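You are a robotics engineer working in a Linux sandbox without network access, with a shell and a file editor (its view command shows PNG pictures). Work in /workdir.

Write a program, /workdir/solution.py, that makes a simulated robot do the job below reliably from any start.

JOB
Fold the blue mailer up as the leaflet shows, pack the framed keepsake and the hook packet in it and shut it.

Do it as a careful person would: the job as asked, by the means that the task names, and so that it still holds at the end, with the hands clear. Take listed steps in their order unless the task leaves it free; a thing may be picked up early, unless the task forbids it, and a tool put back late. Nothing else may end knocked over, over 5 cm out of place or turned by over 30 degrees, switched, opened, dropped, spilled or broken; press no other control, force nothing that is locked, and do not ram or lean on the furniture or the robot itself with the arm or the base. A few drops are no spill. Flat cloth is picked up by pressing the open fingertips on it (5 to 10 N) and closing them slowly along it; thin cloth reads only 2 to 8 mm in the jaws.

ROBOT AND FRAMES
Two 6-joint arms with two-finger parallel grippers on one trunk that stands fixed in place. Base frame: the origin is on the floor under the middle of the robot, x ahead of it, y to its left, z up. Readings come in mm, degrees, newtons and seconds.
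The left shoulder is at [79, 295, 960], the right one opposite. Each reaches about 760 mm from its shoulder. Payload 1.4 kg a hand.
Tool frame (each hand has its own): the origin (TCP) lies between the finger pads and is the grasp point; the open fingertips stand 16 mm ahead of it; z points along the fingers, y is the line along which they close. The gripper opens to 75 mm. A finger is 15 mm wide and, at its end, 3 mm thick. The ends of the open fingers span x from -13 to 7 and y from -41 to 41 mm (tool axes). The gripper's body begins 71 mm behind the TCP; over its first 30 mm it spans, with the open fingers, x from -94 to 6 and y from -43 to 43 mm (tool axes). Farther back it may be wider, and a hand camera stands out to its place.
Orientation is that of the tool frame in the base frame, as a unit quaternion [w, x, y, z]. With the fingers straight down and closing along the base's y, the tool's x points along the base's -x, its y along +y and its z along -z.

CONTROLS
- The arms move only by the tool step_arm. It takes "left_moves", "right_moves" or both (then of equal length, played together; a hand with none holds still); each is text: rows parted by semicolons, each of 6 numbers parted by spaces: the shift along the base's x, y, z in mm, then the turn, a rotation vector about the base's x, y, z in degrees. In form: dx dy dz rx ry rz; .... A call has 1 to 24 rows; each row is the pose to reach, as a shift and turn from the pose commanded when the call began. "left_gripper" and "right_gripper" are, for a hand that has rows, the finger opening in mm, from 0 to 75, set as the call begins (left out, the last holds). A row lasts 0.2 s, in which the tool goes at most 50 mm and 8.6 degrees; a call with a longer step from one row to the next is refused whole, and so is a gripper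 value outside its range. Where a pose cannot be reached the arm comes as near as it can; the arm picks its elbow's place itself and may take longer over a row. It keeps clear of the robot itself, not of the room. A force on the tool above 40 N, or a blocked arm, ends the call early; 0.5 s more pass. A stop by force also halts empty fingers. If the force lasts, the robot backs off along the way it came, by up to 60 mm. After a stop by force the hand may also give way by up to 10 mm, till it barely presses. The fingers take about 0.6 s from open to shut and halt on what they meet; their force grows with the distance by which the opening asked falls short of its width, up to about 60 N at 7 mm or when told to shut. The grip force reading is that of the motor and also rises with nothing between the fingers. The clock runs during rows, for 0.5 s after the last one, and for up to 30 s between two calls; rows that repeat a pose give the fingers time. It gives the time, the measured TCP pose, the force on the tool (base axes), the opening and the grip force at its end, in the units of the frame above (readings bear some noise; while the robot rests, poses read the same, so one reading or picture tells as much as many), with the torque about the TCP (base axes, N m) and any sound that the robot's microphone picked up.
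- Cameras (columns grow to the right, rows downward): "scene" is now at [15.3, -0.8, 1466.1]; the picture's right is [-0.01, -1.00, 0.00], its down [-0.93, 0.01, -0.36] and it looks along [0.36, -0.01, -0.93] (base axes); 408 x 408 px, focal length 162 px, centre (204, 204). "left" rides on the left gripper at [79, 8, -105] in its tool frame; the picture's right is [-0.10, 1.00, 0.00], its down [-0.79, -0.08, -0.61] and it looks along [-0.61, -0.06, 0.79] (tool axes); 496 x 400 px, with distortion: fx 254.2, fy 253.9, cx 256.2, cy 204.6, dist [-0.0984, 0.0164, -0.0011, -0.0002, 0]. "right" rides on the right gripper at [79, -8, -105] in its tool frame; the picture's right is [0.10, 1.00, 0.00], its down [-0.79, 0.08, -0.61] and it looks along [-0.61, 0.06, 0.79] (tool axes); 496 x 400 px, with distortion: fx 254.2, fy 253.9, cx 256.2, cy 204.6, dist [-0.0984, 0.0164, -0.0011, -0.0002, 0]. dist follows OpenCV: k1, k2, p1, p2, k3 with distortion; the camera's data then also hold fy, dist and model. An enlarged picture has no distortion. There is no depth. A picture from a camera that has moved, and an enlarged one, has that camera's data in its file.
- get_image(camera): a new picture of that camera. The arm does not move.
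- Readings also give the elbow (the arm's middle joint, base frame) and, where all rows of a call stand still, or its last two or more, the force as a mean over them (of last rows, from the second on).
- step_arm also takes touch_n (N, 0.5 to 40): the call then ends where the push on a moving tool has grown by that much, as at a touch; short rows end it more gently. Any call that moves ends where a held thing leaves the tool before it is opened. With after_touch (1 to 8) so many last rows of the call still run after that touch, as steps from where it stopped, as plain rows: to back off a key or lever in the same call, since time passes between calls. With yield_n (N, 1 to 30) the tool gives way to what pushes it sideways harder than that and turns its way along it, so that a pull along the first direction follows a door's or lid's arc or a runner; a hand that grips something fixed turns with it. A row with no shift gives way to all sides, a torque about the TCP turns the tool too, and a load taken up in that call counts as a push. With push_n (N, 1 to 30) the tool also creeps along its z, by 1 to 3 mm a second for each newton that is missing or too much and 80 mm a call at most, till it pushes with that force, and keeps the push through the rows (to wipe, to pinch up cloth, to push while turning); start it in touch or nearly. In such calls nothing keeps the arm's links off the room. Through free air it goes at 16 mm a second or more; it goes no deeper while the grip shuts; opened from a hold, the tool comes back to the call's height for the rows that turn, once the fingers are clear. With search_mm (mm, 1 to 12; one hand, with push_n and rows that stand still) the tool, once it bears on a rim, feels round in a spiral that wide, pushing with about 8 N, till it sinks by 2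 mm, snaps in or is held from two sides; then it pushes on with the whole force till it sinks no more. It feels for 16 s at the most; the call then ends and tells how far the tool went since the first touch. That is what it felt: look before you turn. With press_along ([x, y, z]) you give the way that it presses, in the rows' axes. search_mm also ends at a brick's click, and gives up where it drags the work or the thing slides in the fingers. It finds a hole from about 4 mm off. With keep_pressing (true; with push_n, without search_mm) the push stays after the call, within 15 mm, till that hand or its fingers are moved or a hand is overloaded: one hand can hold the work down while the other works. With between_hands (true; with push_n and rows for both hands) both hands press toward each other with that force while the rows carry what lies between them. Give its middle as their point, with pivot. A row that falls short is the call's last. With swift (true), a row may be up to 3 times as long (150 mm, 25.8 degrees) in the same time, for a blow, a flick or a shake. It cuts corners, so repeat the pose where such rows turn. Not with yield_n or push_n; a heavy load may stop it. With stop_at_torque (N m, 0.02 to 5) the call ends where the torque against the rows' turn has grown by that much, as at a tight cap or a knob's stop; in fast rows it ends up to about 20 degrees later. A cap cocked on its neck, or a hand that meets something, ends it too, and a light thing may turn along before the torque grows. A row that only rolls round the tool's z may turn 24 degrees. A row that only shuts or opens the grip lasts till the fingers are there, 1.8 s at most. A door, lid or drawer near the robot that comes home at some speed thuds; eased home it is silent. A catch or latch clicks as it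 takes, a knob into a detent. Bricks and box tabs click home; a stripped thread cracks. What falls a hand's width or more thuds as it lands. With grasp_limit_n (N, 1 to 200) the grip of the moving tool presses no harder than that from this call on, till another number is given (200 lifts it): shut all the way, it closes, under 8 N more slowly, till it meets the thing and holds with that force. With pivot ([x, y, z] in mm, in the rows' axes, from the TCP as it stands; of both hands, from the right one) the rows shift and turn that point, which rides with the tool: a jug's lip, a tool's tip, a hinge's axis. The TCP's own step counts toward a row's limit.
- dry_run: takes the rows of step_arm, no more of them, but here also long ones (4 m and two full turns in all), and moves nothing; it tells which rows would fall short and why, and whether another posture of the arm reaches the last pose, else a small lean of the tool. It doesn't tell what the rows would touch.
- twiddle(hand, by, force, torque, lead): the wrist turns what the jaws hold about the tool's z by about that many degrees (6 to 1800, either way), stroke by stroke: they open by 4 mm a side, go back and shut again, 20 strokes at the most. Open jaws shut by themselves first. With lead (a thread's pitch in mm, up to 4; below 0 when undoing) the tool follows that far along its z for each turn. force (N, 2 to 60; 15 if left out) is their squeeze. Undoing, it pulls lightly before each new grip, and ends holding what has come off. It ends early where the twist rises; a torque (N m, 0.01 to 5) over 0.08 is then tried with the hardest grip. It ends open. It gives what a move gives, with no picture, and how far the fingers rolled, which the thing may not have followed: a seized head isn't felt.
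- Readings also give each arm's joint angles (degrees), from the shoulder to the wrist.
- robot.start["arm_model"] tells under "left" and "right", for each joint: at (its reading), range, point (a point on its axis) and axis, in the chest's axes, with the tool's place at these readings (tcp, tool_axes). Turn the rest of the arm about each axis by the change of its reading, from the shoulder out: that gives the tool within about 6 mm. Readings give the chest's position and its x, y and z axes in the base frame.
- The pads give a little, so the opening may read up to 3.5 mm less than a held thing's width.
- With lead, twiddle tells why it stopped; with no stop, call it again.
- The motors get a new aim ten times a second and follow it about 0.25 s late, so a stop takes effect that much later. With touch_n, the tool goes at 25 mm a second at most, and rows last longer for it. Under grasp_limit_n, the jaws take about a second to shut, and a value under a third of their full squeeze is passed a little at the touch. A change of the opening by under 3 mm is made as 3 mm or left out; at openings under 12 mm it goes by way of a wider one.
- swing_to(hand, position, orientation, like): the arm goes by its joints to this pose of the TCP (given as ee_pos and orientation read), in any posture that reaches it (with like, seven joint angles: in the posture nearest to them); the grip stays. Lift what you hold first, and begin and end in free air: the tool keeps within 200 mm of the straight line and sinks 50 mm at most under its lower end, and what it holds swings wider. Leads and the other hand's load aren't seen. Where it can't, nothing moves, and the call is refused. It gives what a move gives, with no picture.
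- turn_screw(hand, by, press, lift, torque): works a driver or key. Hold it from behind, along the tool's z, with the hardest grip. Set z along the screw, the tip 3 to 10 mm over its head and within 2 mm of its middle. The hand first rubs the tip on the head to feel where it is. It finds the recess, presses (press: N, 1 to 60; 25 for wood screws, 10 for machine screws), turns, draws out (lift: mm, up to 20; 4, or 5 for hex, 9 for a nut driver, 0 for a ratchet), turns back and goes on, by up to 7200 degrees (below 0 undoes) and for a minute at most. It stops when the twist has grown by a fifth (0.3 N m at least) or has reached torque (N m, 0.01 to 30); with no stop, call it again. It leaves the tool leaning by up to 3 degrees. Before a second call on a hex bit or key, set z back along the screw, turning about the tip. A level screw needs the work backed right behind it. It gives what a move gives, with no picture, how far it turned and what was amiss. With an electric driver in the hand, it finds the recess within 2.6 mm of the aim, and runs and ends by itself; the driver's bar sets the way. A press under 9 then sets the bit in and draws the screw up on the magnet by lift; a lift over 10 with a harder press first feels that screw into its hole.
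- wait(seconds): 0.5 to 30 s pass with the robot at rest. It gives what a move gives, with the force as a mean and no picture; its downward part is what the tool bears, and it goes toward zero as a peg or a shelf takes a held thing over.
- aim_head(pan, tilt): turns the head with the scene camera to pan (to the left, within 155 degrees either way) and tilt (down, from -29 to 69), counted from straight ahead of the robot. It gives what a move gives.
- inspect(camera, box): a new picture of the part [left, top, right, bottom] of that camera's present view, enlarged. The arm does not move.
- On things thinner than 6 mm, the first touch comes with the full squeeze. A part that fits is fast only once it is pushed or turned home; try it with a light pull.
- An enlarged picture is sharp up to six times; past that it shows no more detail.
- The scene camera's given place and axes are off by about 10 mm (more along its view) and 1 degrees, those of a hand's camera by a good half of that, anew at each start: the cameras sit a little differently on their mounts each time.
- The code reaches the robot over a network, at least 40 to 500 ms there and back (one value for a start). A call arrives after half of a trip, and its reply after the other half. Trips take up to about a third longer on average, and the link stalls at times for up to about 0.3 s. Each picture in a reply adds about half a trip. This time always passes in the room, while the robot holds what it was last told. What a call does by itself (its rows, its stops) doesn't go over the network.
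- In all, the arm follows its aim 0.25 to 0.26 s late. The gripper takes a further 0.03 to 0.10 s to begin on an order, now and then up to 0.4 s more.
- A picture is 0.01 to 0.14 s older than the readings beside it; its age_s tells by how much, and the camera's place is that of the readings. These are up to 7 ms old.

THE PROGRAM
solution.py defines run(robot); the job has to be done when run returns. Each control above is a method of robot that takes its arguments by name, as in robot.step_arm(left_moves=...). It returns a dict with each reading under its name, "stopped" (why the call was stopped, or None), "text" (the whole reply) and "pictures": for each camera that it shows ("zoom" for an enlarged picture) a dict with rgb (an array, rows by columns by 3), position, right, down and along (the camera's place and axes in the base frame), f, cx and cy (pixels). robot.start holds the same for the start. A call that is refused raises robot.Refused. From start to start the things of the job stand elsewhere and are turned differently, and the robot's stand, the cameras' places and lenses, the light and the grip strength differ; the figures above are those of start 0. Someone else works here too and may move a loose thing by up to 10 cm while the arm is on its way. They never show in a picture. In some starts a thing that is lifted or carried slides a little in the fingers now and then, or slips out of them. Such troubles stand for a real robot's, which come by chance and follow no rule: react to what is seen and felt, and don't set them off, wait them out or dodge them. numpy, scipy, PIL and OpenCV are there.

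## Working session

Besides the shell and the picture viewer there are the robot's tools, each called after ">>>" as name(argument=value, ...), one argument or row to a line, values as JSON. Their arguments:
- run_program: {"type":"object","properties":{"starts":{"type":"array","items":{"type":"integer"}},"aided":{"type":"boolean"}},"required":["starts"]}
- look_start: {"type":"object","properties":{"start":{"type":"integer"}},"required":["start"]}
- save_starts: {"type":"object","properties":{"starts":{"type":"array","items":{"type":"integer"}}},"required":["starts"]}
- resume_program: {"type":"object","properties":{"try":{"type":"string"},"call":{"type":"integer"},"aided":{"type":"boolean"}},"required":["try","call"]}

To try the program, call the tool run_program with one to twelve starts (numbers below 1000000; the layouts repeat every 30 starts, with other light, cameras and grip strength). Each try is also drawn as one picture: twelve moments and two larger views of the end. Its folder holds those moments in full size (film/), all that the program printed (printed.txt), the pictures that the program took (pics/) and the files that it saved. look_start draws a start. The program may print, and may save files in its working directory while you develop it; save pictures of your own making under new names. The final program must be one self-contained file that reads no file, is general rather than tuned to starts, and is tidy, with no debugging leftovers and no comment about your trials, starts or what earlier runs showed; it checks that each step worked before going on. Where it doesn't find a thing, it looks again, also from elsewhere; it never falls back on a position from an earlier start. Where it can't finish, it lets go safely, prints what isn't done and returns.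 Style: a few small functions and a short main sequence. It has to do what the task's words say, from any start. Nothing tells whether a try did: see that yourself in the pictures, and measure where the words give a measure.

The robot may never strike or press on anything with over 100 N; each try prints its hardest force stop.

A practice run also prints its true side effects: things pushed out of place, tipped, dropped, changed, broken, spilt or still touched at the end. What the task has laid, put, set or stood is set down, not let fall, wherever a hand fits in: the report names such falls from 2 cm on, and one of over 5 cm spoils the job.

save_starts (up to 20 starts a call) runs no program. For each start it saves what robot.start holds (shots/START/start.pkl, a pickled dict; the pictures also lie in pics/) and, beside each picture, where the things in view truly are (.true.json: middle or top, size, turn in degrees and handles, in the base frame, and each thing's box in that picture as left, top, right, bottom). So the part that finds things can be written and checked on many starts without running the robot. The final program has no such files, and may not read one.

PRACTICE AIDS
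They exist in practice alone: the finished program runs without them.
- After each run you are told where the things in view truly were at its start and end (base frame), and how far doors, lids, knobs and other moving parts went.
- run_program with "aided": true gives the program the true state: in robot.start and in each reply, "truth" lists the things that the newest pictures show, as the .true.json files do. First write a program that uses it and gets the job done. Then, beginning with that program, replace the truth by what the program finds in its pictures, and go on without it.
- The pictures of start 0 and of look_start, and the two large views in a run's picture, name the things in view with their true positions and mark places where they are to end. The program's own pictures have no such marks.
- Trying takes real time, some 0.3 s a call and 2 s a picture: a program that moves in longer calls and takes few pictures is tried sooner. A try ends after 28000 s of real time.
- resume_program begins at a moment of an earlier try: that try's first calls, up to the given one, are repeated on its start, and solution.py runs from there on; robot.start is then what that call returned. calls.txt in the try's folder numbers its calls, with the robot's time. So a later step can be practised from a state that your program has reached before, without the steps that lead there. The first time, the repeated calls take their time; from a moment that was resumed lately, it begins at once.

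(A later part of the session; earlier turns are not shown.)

```bash
cd /workdir/dev; cat p5.py p6.py p7.py
```

```text
# ---------------------------------------------------------------- basic moves

CORNER = np.array([5.0, 0.0, 16.0])   # the fingertips' foremost corner when the hand leans toward its camera
READY = np.array([0, 60, 90, 50, 90, 0.0])
OTHER = {'left': 'right', 'right': 'left'}


def hand(yaw=0.0, roll=0.0, pitch=0.0):
    """Fingers down, then leaned back by pitch and to the right by roll, then turned by yaw."""
    return rot(z=yaw) @ rot(x=roll) @ rot(y=-pitch) @ DOWN


def tool(rig, place, R, point=TIP):
    """The tool pose with one of its points at a place in the mailer's frame."""
    return rig.box @ pose(R, np.asarray(place, float) - R @ point)


def crosswise(rig, place, tilt, pitch, finger=0.0):
    """The left hand closing along u and leaning toward the lid by tilt, with a point between its fingertips at a place."""
    return tool(rig, place, rot(y=tilt) @ hand(-90, 0, pitch), CORNER + (0, finger, 0))


def raised(T, height):
    return pose(p=(0, 0, height)) @ T


def on_panel(rig, name, point, **angles):
    """A point of the flat blank, where it now is in the mailer's frame."""
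    return apply(panel_frames(np.eye(4), {**rig.angles, **angles})[name], point)


def aside(rig, side):
    """A tool pose well clear of the mailer, beside it."""
    s = SIDES[side]
    return tool(rig, (-10, 240 * s, 170), hand(0, -s * 25, 15))


def come(rig, side, T=None):
    """Swing a hand to a pose in free air, by default beside the mailer."""
    rig.swing(**{side: rig.arms[side].joints_for(aside(rig, side) if T is None else T, READY)})


def hold_down(rig, side, place, R, force, opening):
    """Press the fingertips on the mailer's floor and leave them there."""
    on = tool(rig, (*place, CARD), R, CORNER)
    come(rig, side)
    rig.move(grip={side: opening}, pace=40, grasp_limit_n=200, **{side: [raised(on, 120), raised(on, 12)]})
    rig.settle(side, within=2)
    confirm(rig)
    rig.move(push={side: (0, 0, -4)}, pace=6, **{side: on})
    rig.move(push={side: (0, 0, -force)}, rows=4, **{side: on})


def hold_floor(rig, side):
    hold_down(rig, side, (-14, 42 * SIDES[side]), hand(-22 * SIDES[side], -6 * SIDES[side], 26), 25, 0)


def let_up(rig, side, height=120):
    """Take the pressure off, then lift the hand."""
    goal = rig.arms[side].goal
    rig.move(rows=3, **{side: goal})
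    rig.move(pace=30, **{side: [raised(goal, 10), raised(goal, height)]})


def stand_back(rig, side):
    let_up(rig, side)
    rig.move(pace=40, **{side: aside(rig, side)})


def pinch(rig, side):
    """Shut the fingers on a single layer of card."""
    rig.move(grip={side: 0}, push={side: rig.arms[side].push}, grasp_limit_n=200, hold=4); show(rig, 'pinch %.1f' % rig.arms[side].opening, side)
    if not 0.8 < rig.arms[side].opening < 5:
        raise Mishap(f'the {side} hand did not get hold of the card')


def withdraw(rig):
    """Take off all pressure, let go of any card and draw both hands back the way they came."""
    for side, arm in rig.arms.items():
        if arm.push.any():
            rig.move(rows=4, **{side: arm.goal})
    for side, arm in rig.arms.items():
        if np.linalg.norm(apply(inv(rig.box), arm.goal[:3, 3])[:2]) < 400 or arm.goal[2, 3] < TABLE + 100:
            rig.move(grip={side: max(arm.opening, 20)}, grasp_limit_n=200, hold=2)
            back = arm.goal @ pose(p=(0, 0, -45))
            rig.move(**{side: [back, raised(back, max(0, TABLE + 130 - back[2, 3]))]})


def slide(rig, target):
    """Drag the flat blank to a pose with a fingertip of each hand on its side panels."""
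    def at(box, side):
        s = SIDES[side]
        return pose(R := hand(-48 * s, 0, 28), apply(box, (0, 134 * s, CARD)) - R @ CORNER)

    beyond = between(rig.box, target, 1.12)
    rig.swing(**{side: arm.joints_for(raised(at(rig.box, side), 110), READY) for side, arm in rig.arms.items()})
    rig.move(grip=dict.fromkeys(SIDES, 0), grasp_limit_n=200, **{side: raised(at(rig.box, side), 14) for side in SIDES})
    confirm(rig)
    rig.move(push=dict.fromkeys(SIDES, (0, 0, -4)), pace=6, **{side: at(rig.box, side) for side in SIDES})
    rig.move(push=dict.fromkeys(SIDES, (0, 0, -12)), rows=3, **{side: at(rig.box, side) for side in SIDES})
    ways = {side: (at(beyond, side) - at(rig.box, side))[:3, 3] for side in SIDES}
    pull = {side: 4.5 * way / max(np.linalg.norm(way), 10) + (0, 0, -12) for side, way in ways.items()}
    for shares in ([0.1], [0.4, 0.7, 1]):
        rig.move(push=pull, pace=12, **{side: [at(between(rig.box, beyond, t), side) for t in shares] for side in SIDES})
    rig.move(rows=3, **{side: at(beyond, side) for side in SIDES})
    rig.move(pace=30, **{side: [raised(at(beyond, side), height) for height in (10, 120)] for side in SIDES})


# ---------------------------------------------------------------- front and back walls

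def by_front(rig, out, up, tilt, pitch=25, finger=0.0):
    """The left hand at a place measured from the front crease."""
    return crosswise(rig, (-61.5 - out, 45, CARD / 2 + up), tilt, pitch, finger)


def on_front(rig, angle, depth=14, pitch=42):
    """The left hand in line with the front wall, its fingertips some way down from the edge."""
    return by_front(rig, (60 - depth) * cosd(angle), (60 - depth) * sind(angle), angle - 90, pitch)


def prise_front(rig):
    """Lever the flat front wall up by its edge with one finger, while the other presses on the floor."""
    def at(tilt, opening, height=0.0):
        return by_front(rig, -8, CARD / 2 + height, tilt, finger=opening / 2)

    def pressing(force, opening=0.0):
        return {'left': np.r_[0, 0, -force, rig.box[:3, 1] * force * opening / 2]}

    arm = rig.arms['left']
    come(rig, 'left')
    rig.move(left=[at(-2.5, 74, 110), at(-2.5, 74, 8)], grip={'left': 74}, pace=40, grasp_limit_n=200)
    rig.settle('left')
    confirm(rig)
    rig.move(left=at(-2.5, 74, -1), push=pressing(4), pace=4)
    rig.move(left=at(-2.5, 74), push=pressing(25), rows=4)
    rig.move(left=at(-2.5, 68), grip={'left': 0}, push=pressing(25), grasp_limit_n=18, hold=5); show(rig, 'squeezed', 'left')
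    for tilt in (10, 30, 48):
        if arm.opening < 45:
            break
        rig.move(left=at(tilt, arm.opening), push=pressing(25, arm.opening), hold=12 * (tilt == 48))
    show(rig, 'prised', 'left')
    rig.move(left=at(tilt, 74), grip={'left': 74}, push=pressing(8, 74), grasp_limit_n=200, hold=1)
    rig.move(left=at(tilt, 74, 12))
    rig.move(left=[by_front(rig, 62, 50, 0, finger=-35), by_front(rig, 62, 120, 0, finger=-35)])


def raise_front(rig):
    """Push the front wall upright, pinch it and fold it over so far that it stays standing."""
    def behind(angle, out, up=-22.0, opening=70):
        return by_front(rig, 60 * cosd(angle) + out, max(60 * sind(angle) + up, 3), 0, 42, -opening / 2)

    def resisting(angle):
        return {'left': rig.box[:3, :3] @ (sind(angle), 0, cosd(angle)) * 0.04 * angle}

    def bent(angle):
        return {'left': np.r_[0, 0, -4, rig.box[:3, 1] * (3 * angle + 80)]}

    rest = rig.angles['front']
    come(rig, 'left')
    rig.move(left=[behind(rest, 8, 90), behind(rest, 8, 25)], grip={'left': 70}, pace=40, grasp_limit_n=200)
    hold_down(rig, 'right', (25, -50), hand(35, 0, 20), 25, 30)
    rig.move(left=[behind(rest, 8), behind(rest, -2)], pace=10)
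    for angle in (45, 65, 88):
        if angle > rest:
            rig.move(left=behind(angle, -3), push=resisting(angle), pace=6)
    for opening in (45, 20):
        rig.move(left=behind(88, 0, opening=opening), grip={'left': opening}, push=resisting(70), rows=2)
    rig.move(left=on_front(rig, 90, 22), push=resisting(60))
    pinch(rig, 'left')
    rig.move(left=on_front(rig, 90), push=bent(90))
    stand_back(rig, 'right')
    park(rig, 'right')
    for angle in (110, 130, 148):
        rig.move(left=on_front(rig, angle), push=bent(angle), pace=12)
    rig.call('wait', seconds=9); show(rig, 'held', 'left')
    rig.move(left=[on_front(rig, 120), on_front(rig, 86)], pace=25)
    let_go_front(rig)


def grab_front(rig, pitch=15):
    """Pinch the standing front wall with the left hand.  Returns the hand's pose in the mailer's frame."""
    grasp = on_front(rig, rig.angles['front'], 22, pitch)
    come(rig, 'left')
    rig.move(left=[raised(grasp, 90), raised(grasp, 32)], grip={'left': 36}, pace=40, grasp_limit_n=200)
    rig.settle('left', within=2)
    confirm(rig)
    rig.move(left=grasp, pace=12)
    pinch(rig, 'left')
    return inv(rig.box) @ grasp


def let_go_front(rig):
    rig.move(grip={'left': 30}, hold=2)
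    rig.move(left=[raised(rig.arms['left'].goal, 90), aside(rig, 'left')], pace=30)


def carry(rig, target):
    """Slide the mailer to a pose by its standing front wall."""
    rig.move(left=target @ grab_front(rig), pace=12, hold=1)
    let_go_front(rig)


def rolled(rig, edge, angle):
    """The mailer's pose when it is tipped sideways about the line v = edge."""
    return rig.box @ about(np.array([0, edge, 0.0]), (-np.sign(edge), 0, 0), angle)


def raise_back(rig):
    """Lift the blank's right side, pinch the back wall's right ear and fold the wall over by it."""
    def on_ear(box, back, ear, out=0, slant=24):
        along, across = np.array([-sind(slant), cosd(slant), 0]), np.array([-cosd(slant), -sind(slant), 0])
        grasp = pose(np.array([across, np.cross(along, across), along]).T, (101.5, -132, 0) - out * along)
        return panel_frames(box, {'back': back, 'right back ear': ear})['right back ear'] @ grasp

    def tipped(angle, turn=0):
        return rig.box @ pose(rot(z=turn)) @ about(np.array([-61.5, 0, 0]), (0, -1, 0), angle)

    rest = rig.angles['back']
    turn, ear = np.interp(rest, (0, 50), (-9, 0)), np.interp(rest, (0, 50), (18, 0))
    grasp, lifted = grab_front(rig, 25), tipped(0, turn) @ inv(rig.box) @ rolled(rig, 164, 13)
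    come(rig, 'right')
    rig.move(left=lifted @ grasp, right=raised(on_ear(lifted, rest, ear, 90), 40), grip={'right': 66}, pace=30)
    rig.move(right=on_ear(lifted, rest, ear, 60))
    rig.settle('right', within=2)
    rig.move(right=on_ear(lifted, rest, ear), pace=12)
    try:
        pinch(rig, 'right')
    except Mishap:
        rig.move(right=on_ear(lifted, rest, ear, 90), grip={'right': 30})
        rig.move(left=rig.box @ grasp)
        raise
    let_go_front(rig)
    park(rig, 'left')
    stages = ((22, -8, 10, 25), (22, -5, 25, 18), (20, -2, 50, 8), (20, 0, 75, 0), (16, 0, 100, -8), (11, 0, 125, -15), (8, 0, 146, -18))
    for tip, turn, back, ear in stages:
        if back > rest:
            load = (1.4 * back + 36) * np.r_[0, 0, -1 / 123, -rig.box[:3, 1]]
            rig.move(right=on_ear(tipped(tip, turn), back, ear), push={'right': load}, pace=12)
    rig.call('wait', seconds=9); show(rig, 'held', 'right')
    rig.move(right=on_ear(tipped(5), 124, -17))
    rig.move(grip={'right': 60}, hold=1); show(rig, 'opened', 'right')
    rig.move(right=[on_ear(rig.box, 88, -4, out, 36) for out in (25, 85)] + [aside(rig, 'right')])


# ---------------------------------------------------------------- ears and side walls

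EAR_IN = 72
LOCKED = {'outer': 90, 'rim': 81, 'inner': 99, 'front ear': 90, 'back ear': 90}


def push_ear(rig, side, wall, peak):
    """Sweep an ear round with the shut fingers, far enough past square that it stays square."""
    s, t, name = SIDES[side], 1 if wall == 'back' else -1, f'{side} {wall} ear'
    postures = {'front': [(-80, -22, 33), (-80, -14, 45), (-80, 8, 46), (-80, 17, 44)],
                'back': [(-8, 45, 6), (0, 48, 22), (0, 45, 36), (0, 33, 40)]}[wall]

    def at(angle, behind=4, outward=0, up=0):
        height = np.interp(angle, [0, 75, 145], [12, 31, 13])
        place = apply(panel_frames(np.eye(4), {**rig.angles, name: angle})[name], (t * (61.5 + height), s * 144, -behind))
        yaw, roll, pitch = (np.interp(angle, [0, 45, 90, 140], column) for column in zip(*postures))
        return tool(rig, place + (0, s * outward, up), hand(s * yaw, -s * roll, pitch))

    first = min(rig.angles.get(name, 0), 70) - 8
    come(rig, side)
    rig.move(grip={side: 0}, pace=40, **{side: at(first, 22, 70, 80)})
    rig.move(**{side: [at(first, 22, 50, 15), at(first, 18)]})
    load = panel_frames(rig.box, {**rig.angles, name: peak})[name][:3, 2]
    rig.move(pace=10, push={side: 1.3 * load}, **{side: [at(a) for a in np.linspace(first, peak, 9)]})
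    rig.call('wait', seconds=8); show(rig, 'held', side)
    rig.move(**{side: [at(a) for a in (115, 85, 60)] + [at(60, 15, 40, 80)]})


def fold_ears(rig, side):
    hold_floor(rig, OTHER[side])
    for wall in ('back', 'front'):
        if rig.angles[f'{side} {wall} ear'] < EAR_IN:
            push_ear(rig, side, wall, 146)
    stand_back(rig, OTHER[side])


def bend_sides(rig):
    """Tip the mailer onto each side in turn, which leaves the outer walls standing off the table."""
    grasp = grab_front(rig)
    for side, s in SIDES.items():
        if rig.angles[f'{side} outer'] < 17:
            rig.move(left=[rolled(rig, 103 * s, a) @ grasp for a in (15, 30, 45)], push={'left': (0, 0, -2)})
            rig.call('wait', seconds=5); show(rig, 'held', 'left')
            rig.move(left=[rolled(rig, 103 * s, a) @ grasp for a in (30, 15, 0)])
    let_go_front(rig)


def jaws(rig, side, place, lean, finger=0.0, u=-6, pitch=22):
    """The tool pose, leaning outward, with a point between the fingertips at a place (outward, up) beside the floor."""
    s = SIDES[side]
    return tool(rig, (u, s * place[0], place[1]), hand(0, -s * lean, pitch), TIP + (0, s * finger, 0))


def square_wall(rig, side, wall):
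    """Nudge a wall that has sagged outward back upright."""
    s, t = SIDES[side], 1 if wall == 'back' else -1
    R = {'front': hand(-75 * s, 30 * s, 35), 'back': hand(8 * s, -62 * s, -10)}[wall]

    def at(out, v=86, z=42):
        return tool(rig, (t * (63 + out), s * v, z), R, CORNER if wall == 'back' else TIP)

    come(rig, side)
    rig.move(grip={side: 0}, pace=30, **{side: [at(25, 200, 110), at(30, 130, 60), at(28)]})
    rig.move(pace=8, push={side: -t * rig.box[:3, 0]}, hold=2, **{side: at(1 if wall == 'back' else -3)}); show(rig, 'nudged', side)
    rig.move(pace=30, **{side: [at(25), at(28, 130, 60), at(25, 200, 110)]})


def on_chain(outer, bend, reach=48):
    """A point (outward, up) on the outside of the inner wall, with the outer wall and both top creases at these angles."""
    legs = ((61.1, outer), (6.7, outer + bend), (reach, outer + 2 * bend), (-2, outer + 2 * bend + 90))
    return np.array([103.2, CARD / 2]) + sum(length * np.array([cosd(a), sind(a)]) for length, a in legs)


def roll_side(rig, side):
    """Raise an outer wall, roll the inner wall over the ears and squeeze until its tabs are in their slots."""
    def go(way, opening=None, **options):
        rig.move(grip=None if opening is None else {side: opening}, **{side: way}, **options)

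    come(rig, side)
    go(jaws(rig, side, (262, 70), 45), 0, pace=40, grasp_limit_n=200)
    go([jaws(rig, side, (250, 22), 45), jaws(rig, side, (217, 18), 45)])
    go([jaws(rig, side, on_chain(a, bend), 45 + a / 5, -2) for a, bend in ((22, 0), (36, 2), (50, 4), (62, 8), (72, 14))], pace=12)
    for opening in (20, 40, 62):
        go(jaws(rig, side, on_chain(72, 14), 60, -opening / 2 - 2), opening, rows=2)
    for outer, bend, height in ((80, 24, 50), (85, 35, 48), (88, 47, 46), (90, 58, 40), (90, 70, 29)):
        lower = np.array([105 + height * cosd(outer), height])
        out, down = lower - on_chain(outer, bend)
        opening = np.hypot(out, down)
        go(jaws(rig, side, lower, np.degrees(np.arctan2(-down, out)), opening / 2), opening, pace=10, rows=3)
    go(jaws(rig, side, (105, 22), 0, 13), 26, pace=10, rows=3, push={side: (0, 0, -3)})
    before, astride = rig.clicks, jaws(rig, side, (100, 25), 0)
    for squeeze in (12, 16, 20):
        go(astride, 0, hold=6, grasp_limit_n=45)
        go(astride, 14, hold=3, grasp_limit_n=200)
        go(astride, 0, hold=6, grasp_limit_n=squeeze)
        for force in (8, 14, 19, 24):
            if rig.clicks < before + 2:
                go(raised(astride, -4), push={side: (0, 0, -force)}, hold=2)
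        go(astride, rows=3)
        go(astride, 20, hold=2, grasp_limit_n=200)
        if rig.clicks >= before + 2:
            break
    go([jaws(rig, side, (100, 85), 0), aside(rig, side)])
    return rig.clicks >= before + 2



def lock_side(rig, side):
    """Square the front and back walls, then roll one side wall over their ears until it clicks."""
    hold_floor(rig, OTHER[side])
    for wall in ('back', 'front'):
        if rig.angles[wall] < 84 and side == 'right':
            square_wall(rig, side, wall)
    clicked = roll_side(rig, side); show(rig, 'clicked %s' % clicked)
    stand_back(rig, OTHER[side])
    if clicked:
        rig.locked.add(side)
        rig.angles.update({f'{side} {name}': angle for name, angle in LOCKED.items()}, front=88, back=88)
```

```bash
cd /workdir/dev; cat p8.py p9.py dev.py; cat mk.sh; cat e30.py e31.py
```

```text
# ---------------------------------------------------------------- packing

GOODS = {'framed keepsake': (88, 58, 17), 'hook packet': (70, 44, 17)}
BOARD, PICK_PITCH = 6, 27


def good_mask(view, name):
    """1 where a view has the colours of one of the goods; and where it has those of their wooden board."""
    red, blue, _ = tints(view)
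    mask = blue < -0.75 if name == 'hook packet' else (blue > 0.09) & (red > -0.33)
    mask = cv2.morphologyEx(mask.astype(np.uint8), cv2.MORPH_OPEN, np.ones((3, 3)))
    closed = cv2.morphologyEx(mask, cv2.MORPH_CLOSE, np.ones((5, 5)))
    holes = ndimage.label(closed == 0)[0]
    small = np.bincount(holes.ravel())[holes] < 0.03 * mask.size
    return (closed | small).astype(np.float32), ((red > 0.12) & (blue < -0.12) & (blue > -0.6)).astype(np.float32)


def find_good(view, name, low, high, hidden=0):
    """Pose of the underside of one of the goods, its length along x, sought between two corners; or None."""
    size, (mask, wood), low = np.array(GOODS[name]), good_mask(view, name), np.subtract(low, 70)
    above = view.from_above((2 * mask - 1) * (1 - hidden), low, np.add(high, 70) - low, 0.5, TABLE + 13)
    grid, best = np.moveaxis(np.mgrid[-70:70:2, -70:70:2], 0, 2), (0.4, None)
    for yaw in range(0, 180, 6):
        outside = (np.abs(grid @ rot(z=yaw)[:2, :2]) - size[:2] / 2).max(2)
        inner, ring = outside < 0, (outside > 8) & (outside < 18)
        pattern = np.float32(inner / inner.sum() - ring / ring.sum()) / 2
        _, score, _, (column, row) = cv2.minMaxLoc(cv2.matchTemplate(above, pattern, cv2.TM_CCORR))
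        if score > best[0]:
            best = (score, np.array([*(low + 70 + 2 * np.array([row, column])), yaw]))
    if best[1] is None:
        return None

    def outline(place, height, margin=0):
        corners = np.array(np.meshgrid(*[(-half - margin, half + margin) for half in size[:2] / 2], (0, size[2]))).reshape(3, -1).T
        pixels = view.project(apply(raised(flat_pose(*place), height), corners))
        hull = cv2.convexHull(np.round(pixels * 16).astype(np.int32))
        return cv2.fillConvexPoly(np.zeros(mask.shape, np.uint8), hull, 255, cv2.LINE_AA, 4) / np.float32(255)

    around = outline(best[1], 3, 22) - outline(best[1], 3, 6)
    height = BOARD * ((wood * around).sum() > 0.25 * around.sum())
    gain = (2 * mask - 1) * (1 - hidden)
    fit = minimize(lambda place: -(outline(place, height) * gain).sum(), best[1], method='Nelder-Mead',
                   options={'initial_simplex': best[1] + np.vstack([(0, 0, 0), 5 * np.eye(3)]), 'xatol': 0.3, 'fatol': 5})
    Dev.found = (best[0], -fit.fun / outline(fit.x, height).sum(), outline(fit.x, height), mask)
    return raised(flat_pose(*fit.x), height)


def locate(rig, name):
    """Find one of the goods with the scene camera: first anywhere in reach, then in a close view."""
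    for low, high in (((rig.edge, -470), (720, 260)), ((rig.edge, -620), (850, 550))):
        view = head_view(rig, [(*low, TABLE), (*high, TABLE), (low[0], high[1], TABLE)])
        found = find_good(view, name, low, high, arm_mask(rig, view))
        if found is not None:
            view = head_view(rig, found[:3, 3], 170)
            found = find_good(view, name, found[:2, 3] - 25, found[:2, 3] + 25, arm_mask(rig, view))
        spotted(rig, view, name, found)
        if found is not None:
            return found
    return None


def is_packed(rig, found):
    return found is not None and (np.abs(place_of(inv(rig.box) @ found)[:2]) < (48, 84)).all()


def grasp_pose(rig, found):
    """The right hand's pose for taking a thing across its width, from the end that suits the arm and clears the mailer."""
    def cost(T):
        arm, camera = rig.arms['right'], apply(inv(rig.box) @ T, (87, 0, -115))
        q = arm.joints_for(T, READY)
        near_limits = -min(np.minimum(q - arm.low, arm.high - q)[3:].min(), 40)
        in_the_way = abs(camera[0]) < 110 and abs(camera[1]) < 185 or apply(T, (87, 0, -115))[0] < 185
        return 10 * sum(gap(arm.true(q), T)) + near_limits + 150 * in_the_way

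    poses = [found @ pose(R, (0, 0, 6) - R @ TIP) for yaw in (0, 180) for R in [hand(yaw, 0, PICK_PITCH)]]
    return min(poses, key=lambda T: cost(T) + cost(raised(T, 50)))


def pick(rig, name, found):
    """Hover over one of the goods until the hand's camera shows it between the fingers, then take it."""
    rig.move(grip={'right': 75}, grasp_limit_n=200)
    grasp = grasp_pose(rig, found)
    come(rig, 'right', raised(grasp, 110))
    for _ in range(3):
        rig.move(right=raised(grasp, 34))
        rig.settle('right', within=2)
        view = hand_view(rig, 'right')
        now = find_good(view, name, found[:2, 3] - 30, found[:2, 3] + 30)
        spotted(rig, view, name, now)
        if now is None:
            break
        u, v, turn = place_of(inv(found) @ now)
        turn = (turn + 90) % 180 - 90
        if abs(turn) > 25:
            break
        step = found @ pose(rot(z=turn), (u, v, now[2, 3] - found[2, 3])) @ inv(found)
        found, grasp = step @ found, step @ grasp
        if np.hypot(u, v) < 9 and abs(turn) < 7:
            rig.move(right=[raised(grasp, 22), grasp], pace=10, hold=1)
            rig.move(grip={'right': 0}, grasp_limit_n=20, hold=7); show(rig, 'gripped', 'right')
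            return
    raise Mishap(f'the {name} is no longer where it was')


def put_in(rig, name, found, slot):
    """Carry one of the goods low over the table, lift it over the side wall and set it down at a slot (u, v, height)."""
    def go(way, **options):
        if not rig.move(right=way, carrying=True, **options) or not width - 7 < arm.opening < width + 9:
            raise Mishap(f'the {name} is not held properly')

    def at(u, v, height, yaw=0):
        return tool(rig, (u, v, height + 6), hand(yaw, 0, PICK_PITCH))

    arm, width = rig.arms['right'], GOODS[name][1]
    pick(rig, name, found)
    go(raised(arm.goal, 4))
    start = np.r_[apply(inv(rig.box) @ arm.goal, TIP)[:2], 38, place_of(inv(rig.box) @ arm.goal @ pose(DOWN))[2]]
    go(at(*start))
    go([at(*(start + t * ((-12, -185, 38, 0) - start))) for t in np.linspace(0.2, 1, 5)])
    go([at(-12, -175, 84), at(-8, slot[1], 84), at(*slot[:2], 62), at(*slot[:2], slot[2] + 16)])
    rig.settle('right', within=2)
    go(at(*slot[:2], slot[2] - 2), pace=6, hold=1); show(rig, 'down', 'right')
    rig.move(grip={'right': width + 9}, grasp_limit_n=200, hold=2)
    rig.move(right=[at(*slot[:2], slot[2] + 30), at(-12, slot[1], 95), aside(rig, 'right')])


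def free_slot(rig, name, others):
    """Where to set one of the goods in the mailer: beside those that are in it, or else on top of them."""
    for v in (32, -32) if name == 'framed keepsake' else (-39, 39):
        for other, found in others.items():
            u0, v0, turn = place_of(inv(rig.box) @ found)
            if abs(v - v0) < np.abs((sind(turn), cosd(turn))) @ GOODS[other][:2] / 2 + GOODS[name][1] / 2 + 9:
                break
        else:
            return 0, v, CARD
    return np.clip(u0, -8, 4), np.clip(v0, -32, 32), CARD + GOODS[other][2]


# ---------------------------------------------------------------- shutting

def fold_wing(rig, side, peak=155):
    """While the other hand pinches the lid, sweep a wing round with one finger and squeeze it toward the lid."""
    s, other = SIDES[side], OTHER[side]
    grasp = tool(rig, on_panel(rig, 'lid', (229, -s * 25, 0)), hand(90 * s, 0, 20))
    beside = pose(p=rig.box[:3, 1] * -s * 150) @ raised(grasp, 25)
    rig.move(grip={other: 60, side: 50}, grasp_limit_n=200)
    rig.swing(**{other: rig.arms[other].joints_for(beside, READY)})
    rig.move(**{other: [raised(grasp, 25), grasp]})
    rig.settle(other, within=2)
    rig.move(grip={other: 0}, hold=3)

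    def at(angle, opening, outward=0):
        place = on_panel(rig, f'{side} wing', (192, s * 134, -CARD / 2), **{f'{side} wing': angle})
        return tool(rig, place + (0, s * outward, 0), hand(-90 * s, 0, 62), (-8, s * opening / 2, 16))

    def clear(outward):
        return at(-35, 50, outward)

    rig.swing(**{side: rig.arms[side].joints_for(raised(clear(90), 30), READY)})
    rig.move(**{side: clear(8)})
    rig.move(pace=10, push={side: -s * 1.5 * rig.box[:3, 1]}, **{side: [at(a, 50) for a in (0, 25, 50, 75, 100)]})
    for angle in (120, 135, peak):
        opening = 42 * sind(angle) + CARD
        rig.move(grip={side: opening}, pace=10, rows=2, push={side: -s * 1.5 * rig.box[:3, 1]}, **{side: at(angle, opening)})
    rig.call('wait', seconds=10); show(rig, 'held', side, other)
    rig.move(grip={side: 62}, **{side: [at(120, 62), at(80, 66)]})
    rig.move(**{side: at(80, 66, 90)})
    rig.move(grip={other: 50}, hold=2)
    rig.move(**{other: [raised(grasp, 25), beside]})


def hold_rim(rig):
    """Pin the mailer by the top of its right wall."""
    on_rim = tool(rig, (-12, -100, 64), hand(0, 30, 22))
    come(rig, 'right')
    rig.move(right=[raised(on_rim, 60), raised(on_rim, 10)], grip={'right': 0, 'left': 0}, grasp_limit_n=200)
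    rig.settle('right')
    rig.move(right=on_rim, pace=5, push={'right': (0, 0, -4)})
    rig.move(right=on_rim, push={'right': (0, 0, -9)})


def crease_tuck(rig, peak=110):
    """Pinch the tuck flap and bend it over until its crease keeps a set."""
    def at(lid, tuck, out=0):
        along = np.array([cosd(50), sind(50), 0])
        R = np.array([np.cross((0, 0, 1), along), (0, 0, -1), -along]).T
        return panel_frames(rig.box, {**rig.angles, 'lid': lid, 'tuck': tuck})['tuck'] @ pose(R, (272, 15, 0) + out * along)

    def load(lid, tuck):
        return {'left': np.r_[rig.box[:3, :3] @ ((tuck - lid) / 38, 0, -3), -rig.box[:3, 1] * 3.5 * tuck]}

    lid, tuck = rig.angles.get('lid', 0), rig.angles.get('tuck', 0)
    rig.move(grip={'left': 60}, grasp_limit_n=200)
    rig.swing(left=rig.arms['left'].joints_for(pose(p=rig.box[:3, 1] * 80) @ at(lid, tuck, 70), READY))
    rig.move(left=[at(lid, tuck, 60), at(lid, tuck)])
    rig.settle('left', within=2)
    rig.move(grip={'left': 0}, hold=3)
    for stage in ((0, 35), (-5, 70), (-14, 96), (-21, peak)):
        rig.move(left=at(*stage), push=load(*stage), pace=12)
    rig.call('wait', seconds=10); show(rig, 'held', 'left', 'right')
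    rig.move(left=[at(-8, 92), at(8, 70)])
    rig.move(grip={'left': 45}, hold=2)
    rig.move(left=at(8, 70, 70))


def shut_lid(rig):
    """Straddle the tuck crease: one finger bends the flap in behind the front wall while the other lowers the lid."""
    def inward(angle):
        return rig.box[:3, :3] @ (-cosd(angle), 0, -sind(angle))

    def at(tip, lean, finger):
        return tool(rig, tip, rot(y=-lean) @ hand(-90, 0, 15), CORNER + (0, finger, 0))

    def straddle(lid, tuck, near=29):
        tip = on_panel(rig, 'tuck', (242.5 + near, 5, -CARD / 2), lid=lid, tuck=tuck)
        far = -(near + 1) * cosd(tuck) + np.sqrt(wide ** 2 - ((near + 1) * sind(tuck)) ** 2) - 2
        across = on_panel(rig, 'lid', (242.5 - far, 5, -CARD / 2), lid=lid) - tip
        lean = np.degrees(np.arctan2(across[2], across[0]))
        on_tuck, moment = 3.5 * (tuck - rest) / near, 2.2 * lid + 60
        moment -= on_tuck * (near + 120 * cosd(tuck))
        lower = inward(lid) / (120 - far) if lean > -8 else inward(lid + tuck - 90) / (120 * sind(tuck))
        return at(tip, max(lean, -5), -wide / 2), on_tuck * inward(lid + tuck) + moment * lower

    def press(lid, opening, lean, force):
        return at(on_panel(rig, 'lid', (186, 5, -CARD / 2), lid=lid), lean, opening / 2), force * inward(lid)

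    rest, wide = rig.angles['tuck'], 56
    over = raised(straddle(rig.angles['lid'], rest)[0], 10)
    rig.move(left=[pose(p=rig.box[:3, :3] @ (-60, 60, 45)) @ over, raised(over, 20), over], grip={'left': wide})
    stages = ((14, 72), (26, 85), (36, 98), (44, 109), (51, 114), (58, 115), (64, 114), (70, 111), (75, 108), (76, 107))
    rig.force_through('left', [straddle(*stage) for stage in stages], pace=8)
    for lid, opening, lean in ((78, 63, 10), (82, 75, 2)):
        T, force = press(lid, opening, lean, 6)
        rig.move(left=T, grip={'left': opening}, push={'left': force}, pace=8)
    rig.force_through('left', [press(88, 75, 0, 7), press(92, 75, -2, 10), press(94, 75, -2, 14)], most=3, pace=6)
    rig.call('wait', seconds=15); show(rig, 'pressed', 'left')
    let_up(rig, 'left', 80)


# ---------------------------------------------------------------- the job

def both(*names):
    return [f'{side} {name}' for side in SIDES for name in names]


def position(rig, ideal):
    """Bring the mailer to where both arms can work on it."""
    target = best_place(rig, ideal)
    for _ in range(4):
        if (np.abs(place_of(rig.box) - place_of(target)) < (12, 22, 4)).all():
            return
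        print('position', place_of(rig.box), '->', place_of(target), 'edge', rig.edge)
        try:
            (carry if rig.angles['front'] > 60 else slide)(rig, target)
            rig.box = target
        except Mishap as mishap:
            print('Trying again:', mishap)
            withdraw(rig)
        look(rig)


def achieve(rig, what, step, done, ideal, free, *outcomes, tries=4):
    """Repeat a step, looking at the mailer after each go, until it is done."""
    for _ in range(tries):
        if done():
            return
        position(rig, ideal)
        print('==', what, Dev.n)
        try:
            step(rig)
        except Mishap as mishap:
            print('Trying again:', mishap)
            withdraw(rig)
        look(rig, free() if callable(free) else free, *outcomes)
    if not done():
        raise GiveUp(what)


def folded(rig, least, *names):
    return lambda: min(rig.angles[name] for name in names) >= least


def fold_walls(rig):
    def front(rig):
        (prise_front if rig.angles['front'] < 13 else raise_front)(rig)

    ideal, ears = (385, 90), both('front ear', 'back ear')
    achieve(rig, 'raising the front wall', front, folded(rig, 68, 'front'), ideal, ['front'], {'front': 25}, {'front': 84}, tries=7)
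    achieve(rig, 'raising the back wall', raise_back, folded(rig, 70, 'back'), ideal, ['back', 'front', 'lid', *ears], {'back': 84})
    ideal = (395, 90)
    for side in ('right', 'left'):
        pair = [name for name in ears if side in name]
        achieve(rig, f'folding the {side} ears in', lambda rig: fold_ears(rig, side), folded(rig, EAR_IN, *pair), ideal,
                ['back', 'front', *pair], dict.fromkeys(pair, 86))


def fold_sides(rig):
    ideal = (395, 90)
    achieve(rig, 'raising the side walls', bend_sides, folded(rig, 15, *both('outer')), ideal,
            ['back', 'front', *both('outer')], dict.fromkeys(both('outer'), 22))
    for side in ('right', 'left'):
        chain = [f'{side} {name}' for name in ('outer', 'rim', 'inner')]
        achieve(rig, f'locking the {side} wall', lambda rig: lock_side(rig, side), lambda: side in rig.locked, ideal,
                lambda: ['lid'] if side in rig.locked else chain, tries=1)

# ======== development aids
import pickle, sys, time, os
np.set_printoptions(precision=1, suppress=True, linewidth=170)
class Tee:
    def __init__(s): s.f = open('out.txt', 'w')
    def write(s, x): s.f.write(x); s.f.flush()
    def flush(s): pass
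NAMES = {'front wall': 'front', 'back wall': 'back', 'lid': 'lid', 'tuck flap': 'tuck'}
for _s in SIDES:
    NAMES.update({f'{_s} {a}': f'{_s} {b}' for a, b in (('front ear', 'front ear'), ('back ear', 'back ear'), ('outer wall', 'outer'), ('wall top', 'rim'), ('inner wall', 'inner'), ('lid wing', 'wing'))})
SHORT = {n: {'front': 'F', 'back': 'B', 'lid': 'L', 'tuck': 'T'}.get(n) or ''.join(w[0] for w in n.split()) for n in NAMES.values()}
class Dev:
    shown = {}; trace = (); states = {}; head = None
    n = 0; true = {}; truebox = None; things = {}; log = []; fresh = set(); views = []
_call = Rig.call
def dcall(self, name, **kw):
    r = _call(self, name, **kw); Dev.n += 1
    if r.get('sound') or r.get('sounds'): print('   SOUND', Dev.n, r.get('sound') or r.get('sounds'))
    if r.get('stopped'): print('   STOP', Dev.n, r['stopped'])
    elif name == 'step_arm':
        extra = [l for l in r['text'].split('\n') if l and not l.startswith(('t:', 'left_', 'right_', 'chest', 'head pan', 'left joints allow', 'right joints allow', 'stops so far'))]
        if extra: print('   NOTE', Dev.n, ' | '.join(extra)[:250])
    if r.get('truth'):
        Dev.fresh = set(); A = []; Q = []
        for t in r['truth']:
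            n = t['name'].replace('blue mailer ', ''); Dev.things[n] = t
            if n in NAMES:
                Dev.true[NAMES[n]] = t['now']; Dev.fresh.add(NAMES[n])
        m = Dev.things.get('blue mailer')
        if m: Dev.truebox = flat_pose(*m['centre'][:2], m['yaw'] + 90)
    Dev.log.append((Dev.n, name, kw, {k: v for k, v in r.items() if k != 'pictures'}, {s: (a.q.copy(), a.command.copy(), a.goal.copy()) for s, a in self.arms.items()}))
    Dev.states[Dev.n] = pickle.dumps(({k: v for k, v in self.__dict__.items() if k not in ('robot', 'arms', 'reading', 'whole', 'room')}, {s: a.__dict__ for s, a in self.arms.items()}, Dev.n, Dev.true, Dev.things))
    Dev.head = (self.whole.__dict__ if self.whole else None, self.room)
    return r
Rig.call = dcall
def show(rig, tag='', *sides):
    m = Dev.things.get('blue mailer')
    s = '#%d %s | ' % (Dev.n, tag)
    if m:
        d = place_of(inv(rig.box) @ Dev.truebox @ getattr(rig, 'gauge', np.eye(4)))
        if np.abs(d).max() > 1.5: s += 'd(%d %d %d) ' % tuple(np.round(d))
        if m['tilt'] or m['centre'][2] > 742: s += 'tilt %d z %d ' % (m['tilt'], m['centre'][2] - 741)
        s += ' '.join('%s=%d%s' % (SHORT[n], round(a), '' if n in Dev.fresh else '?') for n in PANELS for a in [Dev.true.get(n, 0)] if abs(a - Dev.shown.get(n, 0)) >= 1.5 or (tag == '' and abs(a) >= 1.5))
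        Dev.shown.update({n: a for n, a in Dev.true.items() if abs(a - Dev.shown.get(n, 0)) >= 1.5})
    for h in sides:
        a = rig.arms[h]; Bi = inv(rig.box)
        s += ' | %s %s e%s F%s o%.0f' % (h[0], apply(Bi @ a.true(), TIP), apply(Bi @ a.true(), TIP) - apply(Bi @ a.goal, TIP), np.round(Bi[:3, :3] @ rig.reading[h + '_ft_force']).astype(int), a.opening)
        if np.abs(a.push[:3]).max() > .5: s += ' p%s' % np.round(Bi[:3, :3] @ a.push[:3]).astype(int)
    print(s)
def snap(rig, name, cam='scene', at=(30, 0, 30), radius=190):
    v = head_view(rig, apply(rig.box, at), radius) if cam == 'scene' else hand_view(rig, cam)
    cv2.imwrite(name + '.png', v.rgb[:, :, ::-1])
    pickle.dump((v.__dict__, rig.box, dict(Dev.true), Dev.truebox, {s: (a.true(), a.opening, a.q) for s, a in rig.arms.items()}), open(name + '.pkl', 'wb'))
    return v
def restore(robot, path, call=None):
    if call is None: st, arms, Dev.n, Dev.true, Dev.things = pickle.load(open('/workdir/runs/' + path, 'rb'))
    else:
        Dev.states, head = pickle.load(open('/workdir/runs/' + path + '/states.pkl', 'rb')); Dev.states = {k: v for k, v in Dev.states.items() if k <= call}
        st, arms, Dev.n, Dev.true, Dev.things = pickle.loads(Dev.states[call]); w = View.__new__(View); w.__dict__.update(head[0]); st.update(whole=w, room=head[1])
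    rig = Rig.__new__(Rig); rig.clicks = 0; rig.__dict__.update(st); rig.robot = robot; rig.reading = robot.start; rig.arms = {}
    for s, d in arms.items():
        a = Arm.__new__(Arm); a.__dict__.update(d); rig.arms[s] = a; a.__dict__.setdefault('surplus', np.zeros(6))
    m = Dev.things.get('blue mailer')
    if m: Dev.truebox = flat_pose(*m['centre'][:2], m['yaw'] + 90)
    return rig
def run(robot):
    sys.stdout = Tee(); t = time.time()
    try: main(robot)
    except Exception:
        import traceback; traceback.print_exc(file=sys.stdout)
    finally:
        pickle.dump(Dev.log, open('log.pkl', 'wb')); pickle.dump((Dev.states, Dev.head), open('states.pkl', 'wb')); print('real %.0f s' % (time.time() - t))
_move = Rig.move
def dmove(self, *a, **kw):
    r = _move(self, *a, **kw)
    if Dev.trace: show(self, '.', *Dev.trace)
    return r
Rig.move = dmove
def sync(rig):
    if not hasattr(rig, 'gauge'): rig.gauge = inv(Dev.truebox) @ rig.box
    rig.box = Dev.truebox @ rig.gauge
    rig.angles.update({n: a for n, a in Dev.true.items()})

def seen(rig, view, box, angles, free, bad):
    """log a vision result against the truth"""
    t = Dev.truebox
    line = '#%d %s bad %.3f' % (Dev.n, 'confirm' if free is None else 'look', bad)
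    d = place_of(inv(rig.box) @ box)
    if free is not None: line += ' at %s' % np.round(place_of(box)).astype(int)
    line += ' moved %s' % d
    if t is not None:
        if not hasattr(rig, 'gauge'): rig.gauge = inv(t) @ rig.box
        line += ' err %s' % place_of(inv(t @ rig.gauge) @ box)
        if free is not None: line += ' | ' + ' '.join('%s=%d(%+d%s)' % (SHORT[n], round(angles[n]), round(angles[n] - Dev.true.get(n, 0)), '' if n in Dev.fresh else '?') for n in PANELS if n in free or abs(angles[n] - Dev.true.get(n, 0)) > 6)
    elif free: line += ' | ' + ' '.join('%s=%d' % (SHORT[n], round(angles[n])) for n in free)
    if free is not None or bad > 0.02 or (np.abs(d) > (3, 3, 1.5)).any(): print(line)
    name = 'v%03d' % Dev.n
    pickle.dump((view.__dict__, rig.box, dict(rig.angles), box, angles, free, dict(Dev.true), t, {s: a.__dict__ for s, a in rig.arms.items()}), open(name + '.pkl', 'wb'))
    im = view.rgb.copy(); im[cv2.Canny((draw_mailer(view, box, angles) * 255).astype(np.uint8), 100, 200) > 0] = (255, 0, 0)
    cv2.imwrite(name + '.png', im[:, :, ::-1])

def spotted(rig, view, name, found):
    t = Dev.things.get(name); line = '#%d %s %s' % (Dev.n, 'hand' if view.dist.any() else 'head', name.split()[1])
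    im = view.rgb.copy()
    if found is None: line += ' NOT FOUND'
    else:
        line += ' %s z%d score %.2f %.2f' % (place_of(found), found[2, 3], *Dev.found[:2])
        im[cv2.Canny((Dev.found[2] * 255).astype(np.uint8), 100, 200) > 0] = (255, 0, 0)
    if t: line += ' true %s %d tilt %s' % (t['centre'], (t['yaw'] + 90 * ('keep' in name)) % 180, t['tilt'])
    print(line); cv2.imwrite('g%03d.png' % Dev.n, im[:, :, ::-1])
    pickle.dump((view.__dict__, Dev.things, {s: a.__dict__ for s, a in rig.arms.items()}, rig.box), open('g%03d.pkl' % Dev.n, 'wb'))
#!/bin/bash
cd /workdir/dev; cat p[0-9].py dev.py "$@" > ../solution.py; python3 -m py_compile ../solution.py
def goods_pictures(rig):
    for n,turn in (('framed keepsake',90),('hook packet',0)):
        t=Dev.things[n]
        if turn:
            for tag,v in (('wide',head_view(rig,[(x,y,TABLE) for x in (250,700) for y in (-480,250)])),('near',head_view(rig,t['centre'],170))):
                pickle.dump((v.__dict__,Dev.things,{s: a.__dict__ for s, a in rig.arms.items()},rig.box),open('g_%s.pkl'%tag,'wb'))
        g=grasp_pose(rig,(*t['centre'][:2],t['yaw']+turn),746)
        come(rig,'right',raised(g,90)); rig.call('wait',seconds=.5); v=hand_view(rig,'right')
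        pickle.dump((v.__dict__,Dev.things,{s: a.__dict__ for s, a in rig.arms.items()},rig.box),open('g_%s.pkl'%n.split()[1],'wb'))
        print(n,'miss',np.array(gap(rig.arms['right'].true(),raised(g,90))))
    park(rig,'right')
def main(robot):
    rig=Rig(robot); calibrate(rig); print('calibrated',Dev.n,place_of(rig.box),place_of(inv(Dev.truebox)@rig.box))
    look(rig); survey(rig); goods_pictures(rig)
    fold_walls(rig); fold_sides(rig); print('END',Dev.n)
def slide2(rig,d,force,pitch=22,pace=12,roll=0,u=10):
    hold_down(rig,'left',(u,0),hand(-20-place_of(rig.box)[2]/2,roll,pitch),force,74)
    start=rig.arms['left'].goal; target=rig.box@pose(rot(z=d[2]),(d[0],d[1],0))
    end=target@inv(rig.box)@start; way=(end-start)[:3,3]
    push=np.r_[0.4*force*way/max(np.linalg.norm(way),20)+(0,0,-force),0,0,np.sign(d[2])*0.4*force*37*(np.linalg.norm(way)<20)]
    rig.move(left=between(start,end,0.1),push={'left':push},ease=False)
    rig.move(left=end,push={'left':push},pace=pace,hold=2); show(rig,'end','left')
    let_up(rig,'left'); old=rig.box; rig.box=Dev.truebox@rig.gauge
    print('RESULT',d,force,pitch,pace,roll,'->',place_of(inv(old)@rig.box))
def confirm(rig): pass
def main(robot):
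    rig=restore(robot,'040_start41',102)
    slide2(rig,(0,0,14),16); slide2(rig,(0,0,-14),24); slide2(rig,(0,40,14),16); slide2(rig,(0,-40,-14),16,pace=4); slide2(rig,(0,40,14),16,pitch=8); slide2(rig,(0,-40,-14),16,pitch=45); slide2(rig,(0,40,0),4)
```

```bash
cd /workdir/dev; cat geo.py; cat /tmp/t8.py; cat lib.py; grep -h SOUND ../runs/040_start*/out.txt | head -30; ls ../runs | tail -12
```

```text
exec(open('/workdir/dev/lib.py').read())
def _hull_pts(tip, base, z0, z1, step=4):
    out=[]
    for t in np.linspace(0,1,int(abs(z1-z0)/step)+2):
        x0,x1,y0,y1=(1-t)*np.array(tip)+t*np.array(base); z=z0+t*(z1-z0)
        xs=np.linspace(x0,x1,int((x1-x0)/step)+2); ys=np.linspace(y0,y1,int(abs(y1-y0)/step)+2)
        out+= [(x,y,z) for x in xs for y in (y0,y1)]+[(x,y,z) for x in (x0,x1) for y in ys]
    return np.array(out)
_F=_hull_pts((-8,7,0,3),(-85,6,0,28),16,-66)
_BODY=_hull_pts((-94,6,-43,43),(-94,6,-43,43),-71,-101,6)
_MOT=np.array([(-44+30*cosd(a),30*sind(a),z) for a in range(0,360,15) for z in range(-105,-195,-8)])
def hand_parts(o,side):
    s=SIDES[side]; cam=np.array((87,8*s,-115.))
    sph=np.array([(cosd(a)*cosd(b),sind(a)*cosd(b),sind(b)) for a in range(0,360,30) for b in range(-75,90,30)])
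    f=np.vstack([_F+(0,o/2,0),(_F+(0,o/2,0))*(1,-1,1)])
    return {'tip':f[f[:,2]>-14],'finger':f[f[:,2]<=-14],'body':_BODY,'motor':_MOT,'cam':np.vstack([cam+18*sph,np.linspace((-20,0,-150),cam,25)])}
def arm_parts(arm,q):
    T,p,ax=arm.chain(q); sph=np.array([(cosd(a)*cosd(b),sind(a)*cosd(b),sind(b)) for a in range(0,360,30) for b in range(-75,90,30)])
    return {'wrist':np.vstack([p[3]+42*sph,p[4]+42*sph]),'fore':np.vstack([c+32*sph for c in np.linspace(p[2],p[3],12)])}
def poly_dist(P,outline):
    A=np.array(outline,float); B=np.roll(A,-1,0); d=B-A
    t=np.clip(((P[:,None,:2]-A)*d).sum(2)/(d*d).sum(1),0,1)
    e=np.linalg.norm(P[:,None,:2]-A-t[...,None]*d,axis=2).min(1)
    x,y=P[:,0,None],P[:,1,None]
    ins=(((A[:,1]>y)!=(B[:,1]>y))&(x<A[:,0]+(y-A[:,1])*d[:,0]/np.where(d[:,1]==0,1e-9,d[:,1]))).sum(1)%2==1
    thru=ins&(np.abs(P[:,2])<3.5)
    return np.where(thru,-e,np.hypot(np.where(ins,0,e),P[:,2])-1.4)
def clearance(arm,T,q,o,box,angles,ignore=(),others=None):
    parts={k:apply(T,v) for k,v in hand_parts(o,arm.side).items()}; parts.update(arm_parts(arm,q))
    out=[]; fr=panel_frames(box,angles)
    for k,P in parts.items():
        out.append((P[:,2].min()-TABLE,k,'table'))
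        for n,F in fr.items():
            if (k,n) in ignore or (k in('tip','finger') and n in ignore): continue
            L=apply(inv(F),P)
            if np.abs(L[:,2]).min()>30: continue
            out.append((poly_dist(L,PANELS[n][3]).min(),k,SHORT.get(n,n)))
        for n,Q in (others or {}).items():
            from scipy.spatial import cKDTree
            out.append((cKDTree(Q).query(P)[0].min(),k,n))
    return sorted(out),parts
def check(arm,T,o,box,angles,ignore=(),tag='',q0=None,n=3,others=None,quiet=False):
    q=arm.joints_for(T,arm.q if q0 is None else q0); arm.q=q; A=arm.true(q); d,a=gap(A,T)
    c,parts=clearance(arm,A,q,o,box,angles,ignore,others)
    if not quiet: print('%-14s q%s miss %.0fmm %.0fdeg |'%(tag,np.round(q).astype(int),d,a),', '.join('%s-%s %.0f'%(k,m,x) for x,k,m in c[:n] if x<25))
    return np.vstack(list(parts.values()))
S6=start(6)
def arms(): 
    A={s:Arm(S6,s) for s in SIDES}
    for a in A.values(): a.q=np.array([0,60,90,50,90,0.])
    return A
from scipy.spatial import cKDTree
class Dry(Rig):
    """runs step functions without a robot; prints the worst clearances and misses of each move"""
    def __init__(s, box, angles, ignore=(), limit=12):
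        s.arms=arms(); s.box=flat_pose(*box); s.angles=dict(angles); s.ignore=ignore; s.limit=limit; s.tag=''; s.n=0; s.cloud={}
        for side,a in s.arms.items(): a.q=np.array([-40.0,10,105,60,90,-20]); a.goal=a.command=a.true(); a.opening=75
        s.reading={'t':0}; s.clicks=0
    def call(s,name,**kw): return {}
    def settle(s,*a,**k): pass
    def send(s,commands,**o):
        s.n+=1
        for side in commands:
            if side+'_gripper' in o: s.arms[side].opening=o[side+'_gripper']
        worst={}; miss=(0,0)
        for i in range(len(next(iter(commands.values())))):
            for side in commands:
                a=s.arms[side]; path=a.dry_path
                if i>=len(path): continue
                T=path[i]; a.q=a.joints_for(T); A=a.true(); miss=np.maximum(miss,gap(A,T))
                c,parts=clearance(a,A,a.q,a.opening,s.box,s.angles,s.ignore,{'other':v for k,v in s.cloud.items() if k!=side})
                P=s.cloud[side]=np.vstack(list(parts.values()))
                for k,Q in parts.items():
                    if k!='fore': c.append((np.hypot(np.maximum(Q[:,0]-152,0),np.maximum(np.abs(Q[:,2]-885)-15,0)).min()-15,k,'plate'))
                    low=Q[apply(inv(s.box),Q)[:,1]<-290]
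                    if len(low): c.append((low[:,2].min()-TABLE-23,k,'goods'))
                for x,k,m in c:
                    if m=='other': x-=25
                    key=side[0]+'.'+k+'-'+m; worst[key]=min(worst.get(key,99),x)
        bad=sorted((x,k) for k,x in worst.items() if x<s.limit and not k.endswith('tip-table'))
        if bad or miss[0]>2 or miss[1]>4:
            fr=sys._getframe()
            while fr.f_code.co_name in ('send','move','dmove','swing'): fr=fr.f_back
            print('  %s:%d'%(fr.f_code.co_name,s.n),'miss %.0fmm %.0fdeg'%tuple(miss) if miss[0]>2 or miss[1]>4 else '',', '.join('%s %.0f'%(k,x) for x,k in bad[:5]),' '.join(str(np.round(s.arms[h].q).astype(int)) for h in commands if miss[1]>4))
        return True
    def swing(s,pace=7,**targets):
        for side,q in targets.items():
            a=s.arms[side]; a.dry_path=[a.true(a.q+(q-a.q)*t) for t in np.linspace(0,1,12)]; a.goal=a.true(q)
        s.send({side:s.arms[side].dry_path for side in targets})
        for side,q in targets.items(): s.arms[side].q=q
def _cmds(self,path,push): self.dry_path=list(path); return list(path)
Arm.commands=_cmds
def show(*a,**k): pass
def snap(*a,**k): pass
CORNERS=((395,40,0),(435,180,0),(395,180,0),(435,40,0))
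src=open('/tmp/t7.py').read(); exec(src[:src.index('import itertools')])
for b in eval(sys.argv[1]):
  print(b)
  for name,ang,f in steps:
    if name in sys.argv[2:]:
        r=Dry(b,ang,ignore=tuple(PANELS),limit=5); r.clicks=0; f(r)
import glob
exec(''.join(open(f).read() for f in sorted(glob.glob('/workdir/dev/p[0-9].py')))+open('/workdir/dev/dev.py').read())
def start(s): return pickle.load(open(f'/workdir/shots/{s%30}/start.pkl','rb'))
035_start6
036_start6
037_start6
038_start6
039_start6
040_start30
040_start41
040_start42
040_start44
040_start52
040_start56
041_start41
```

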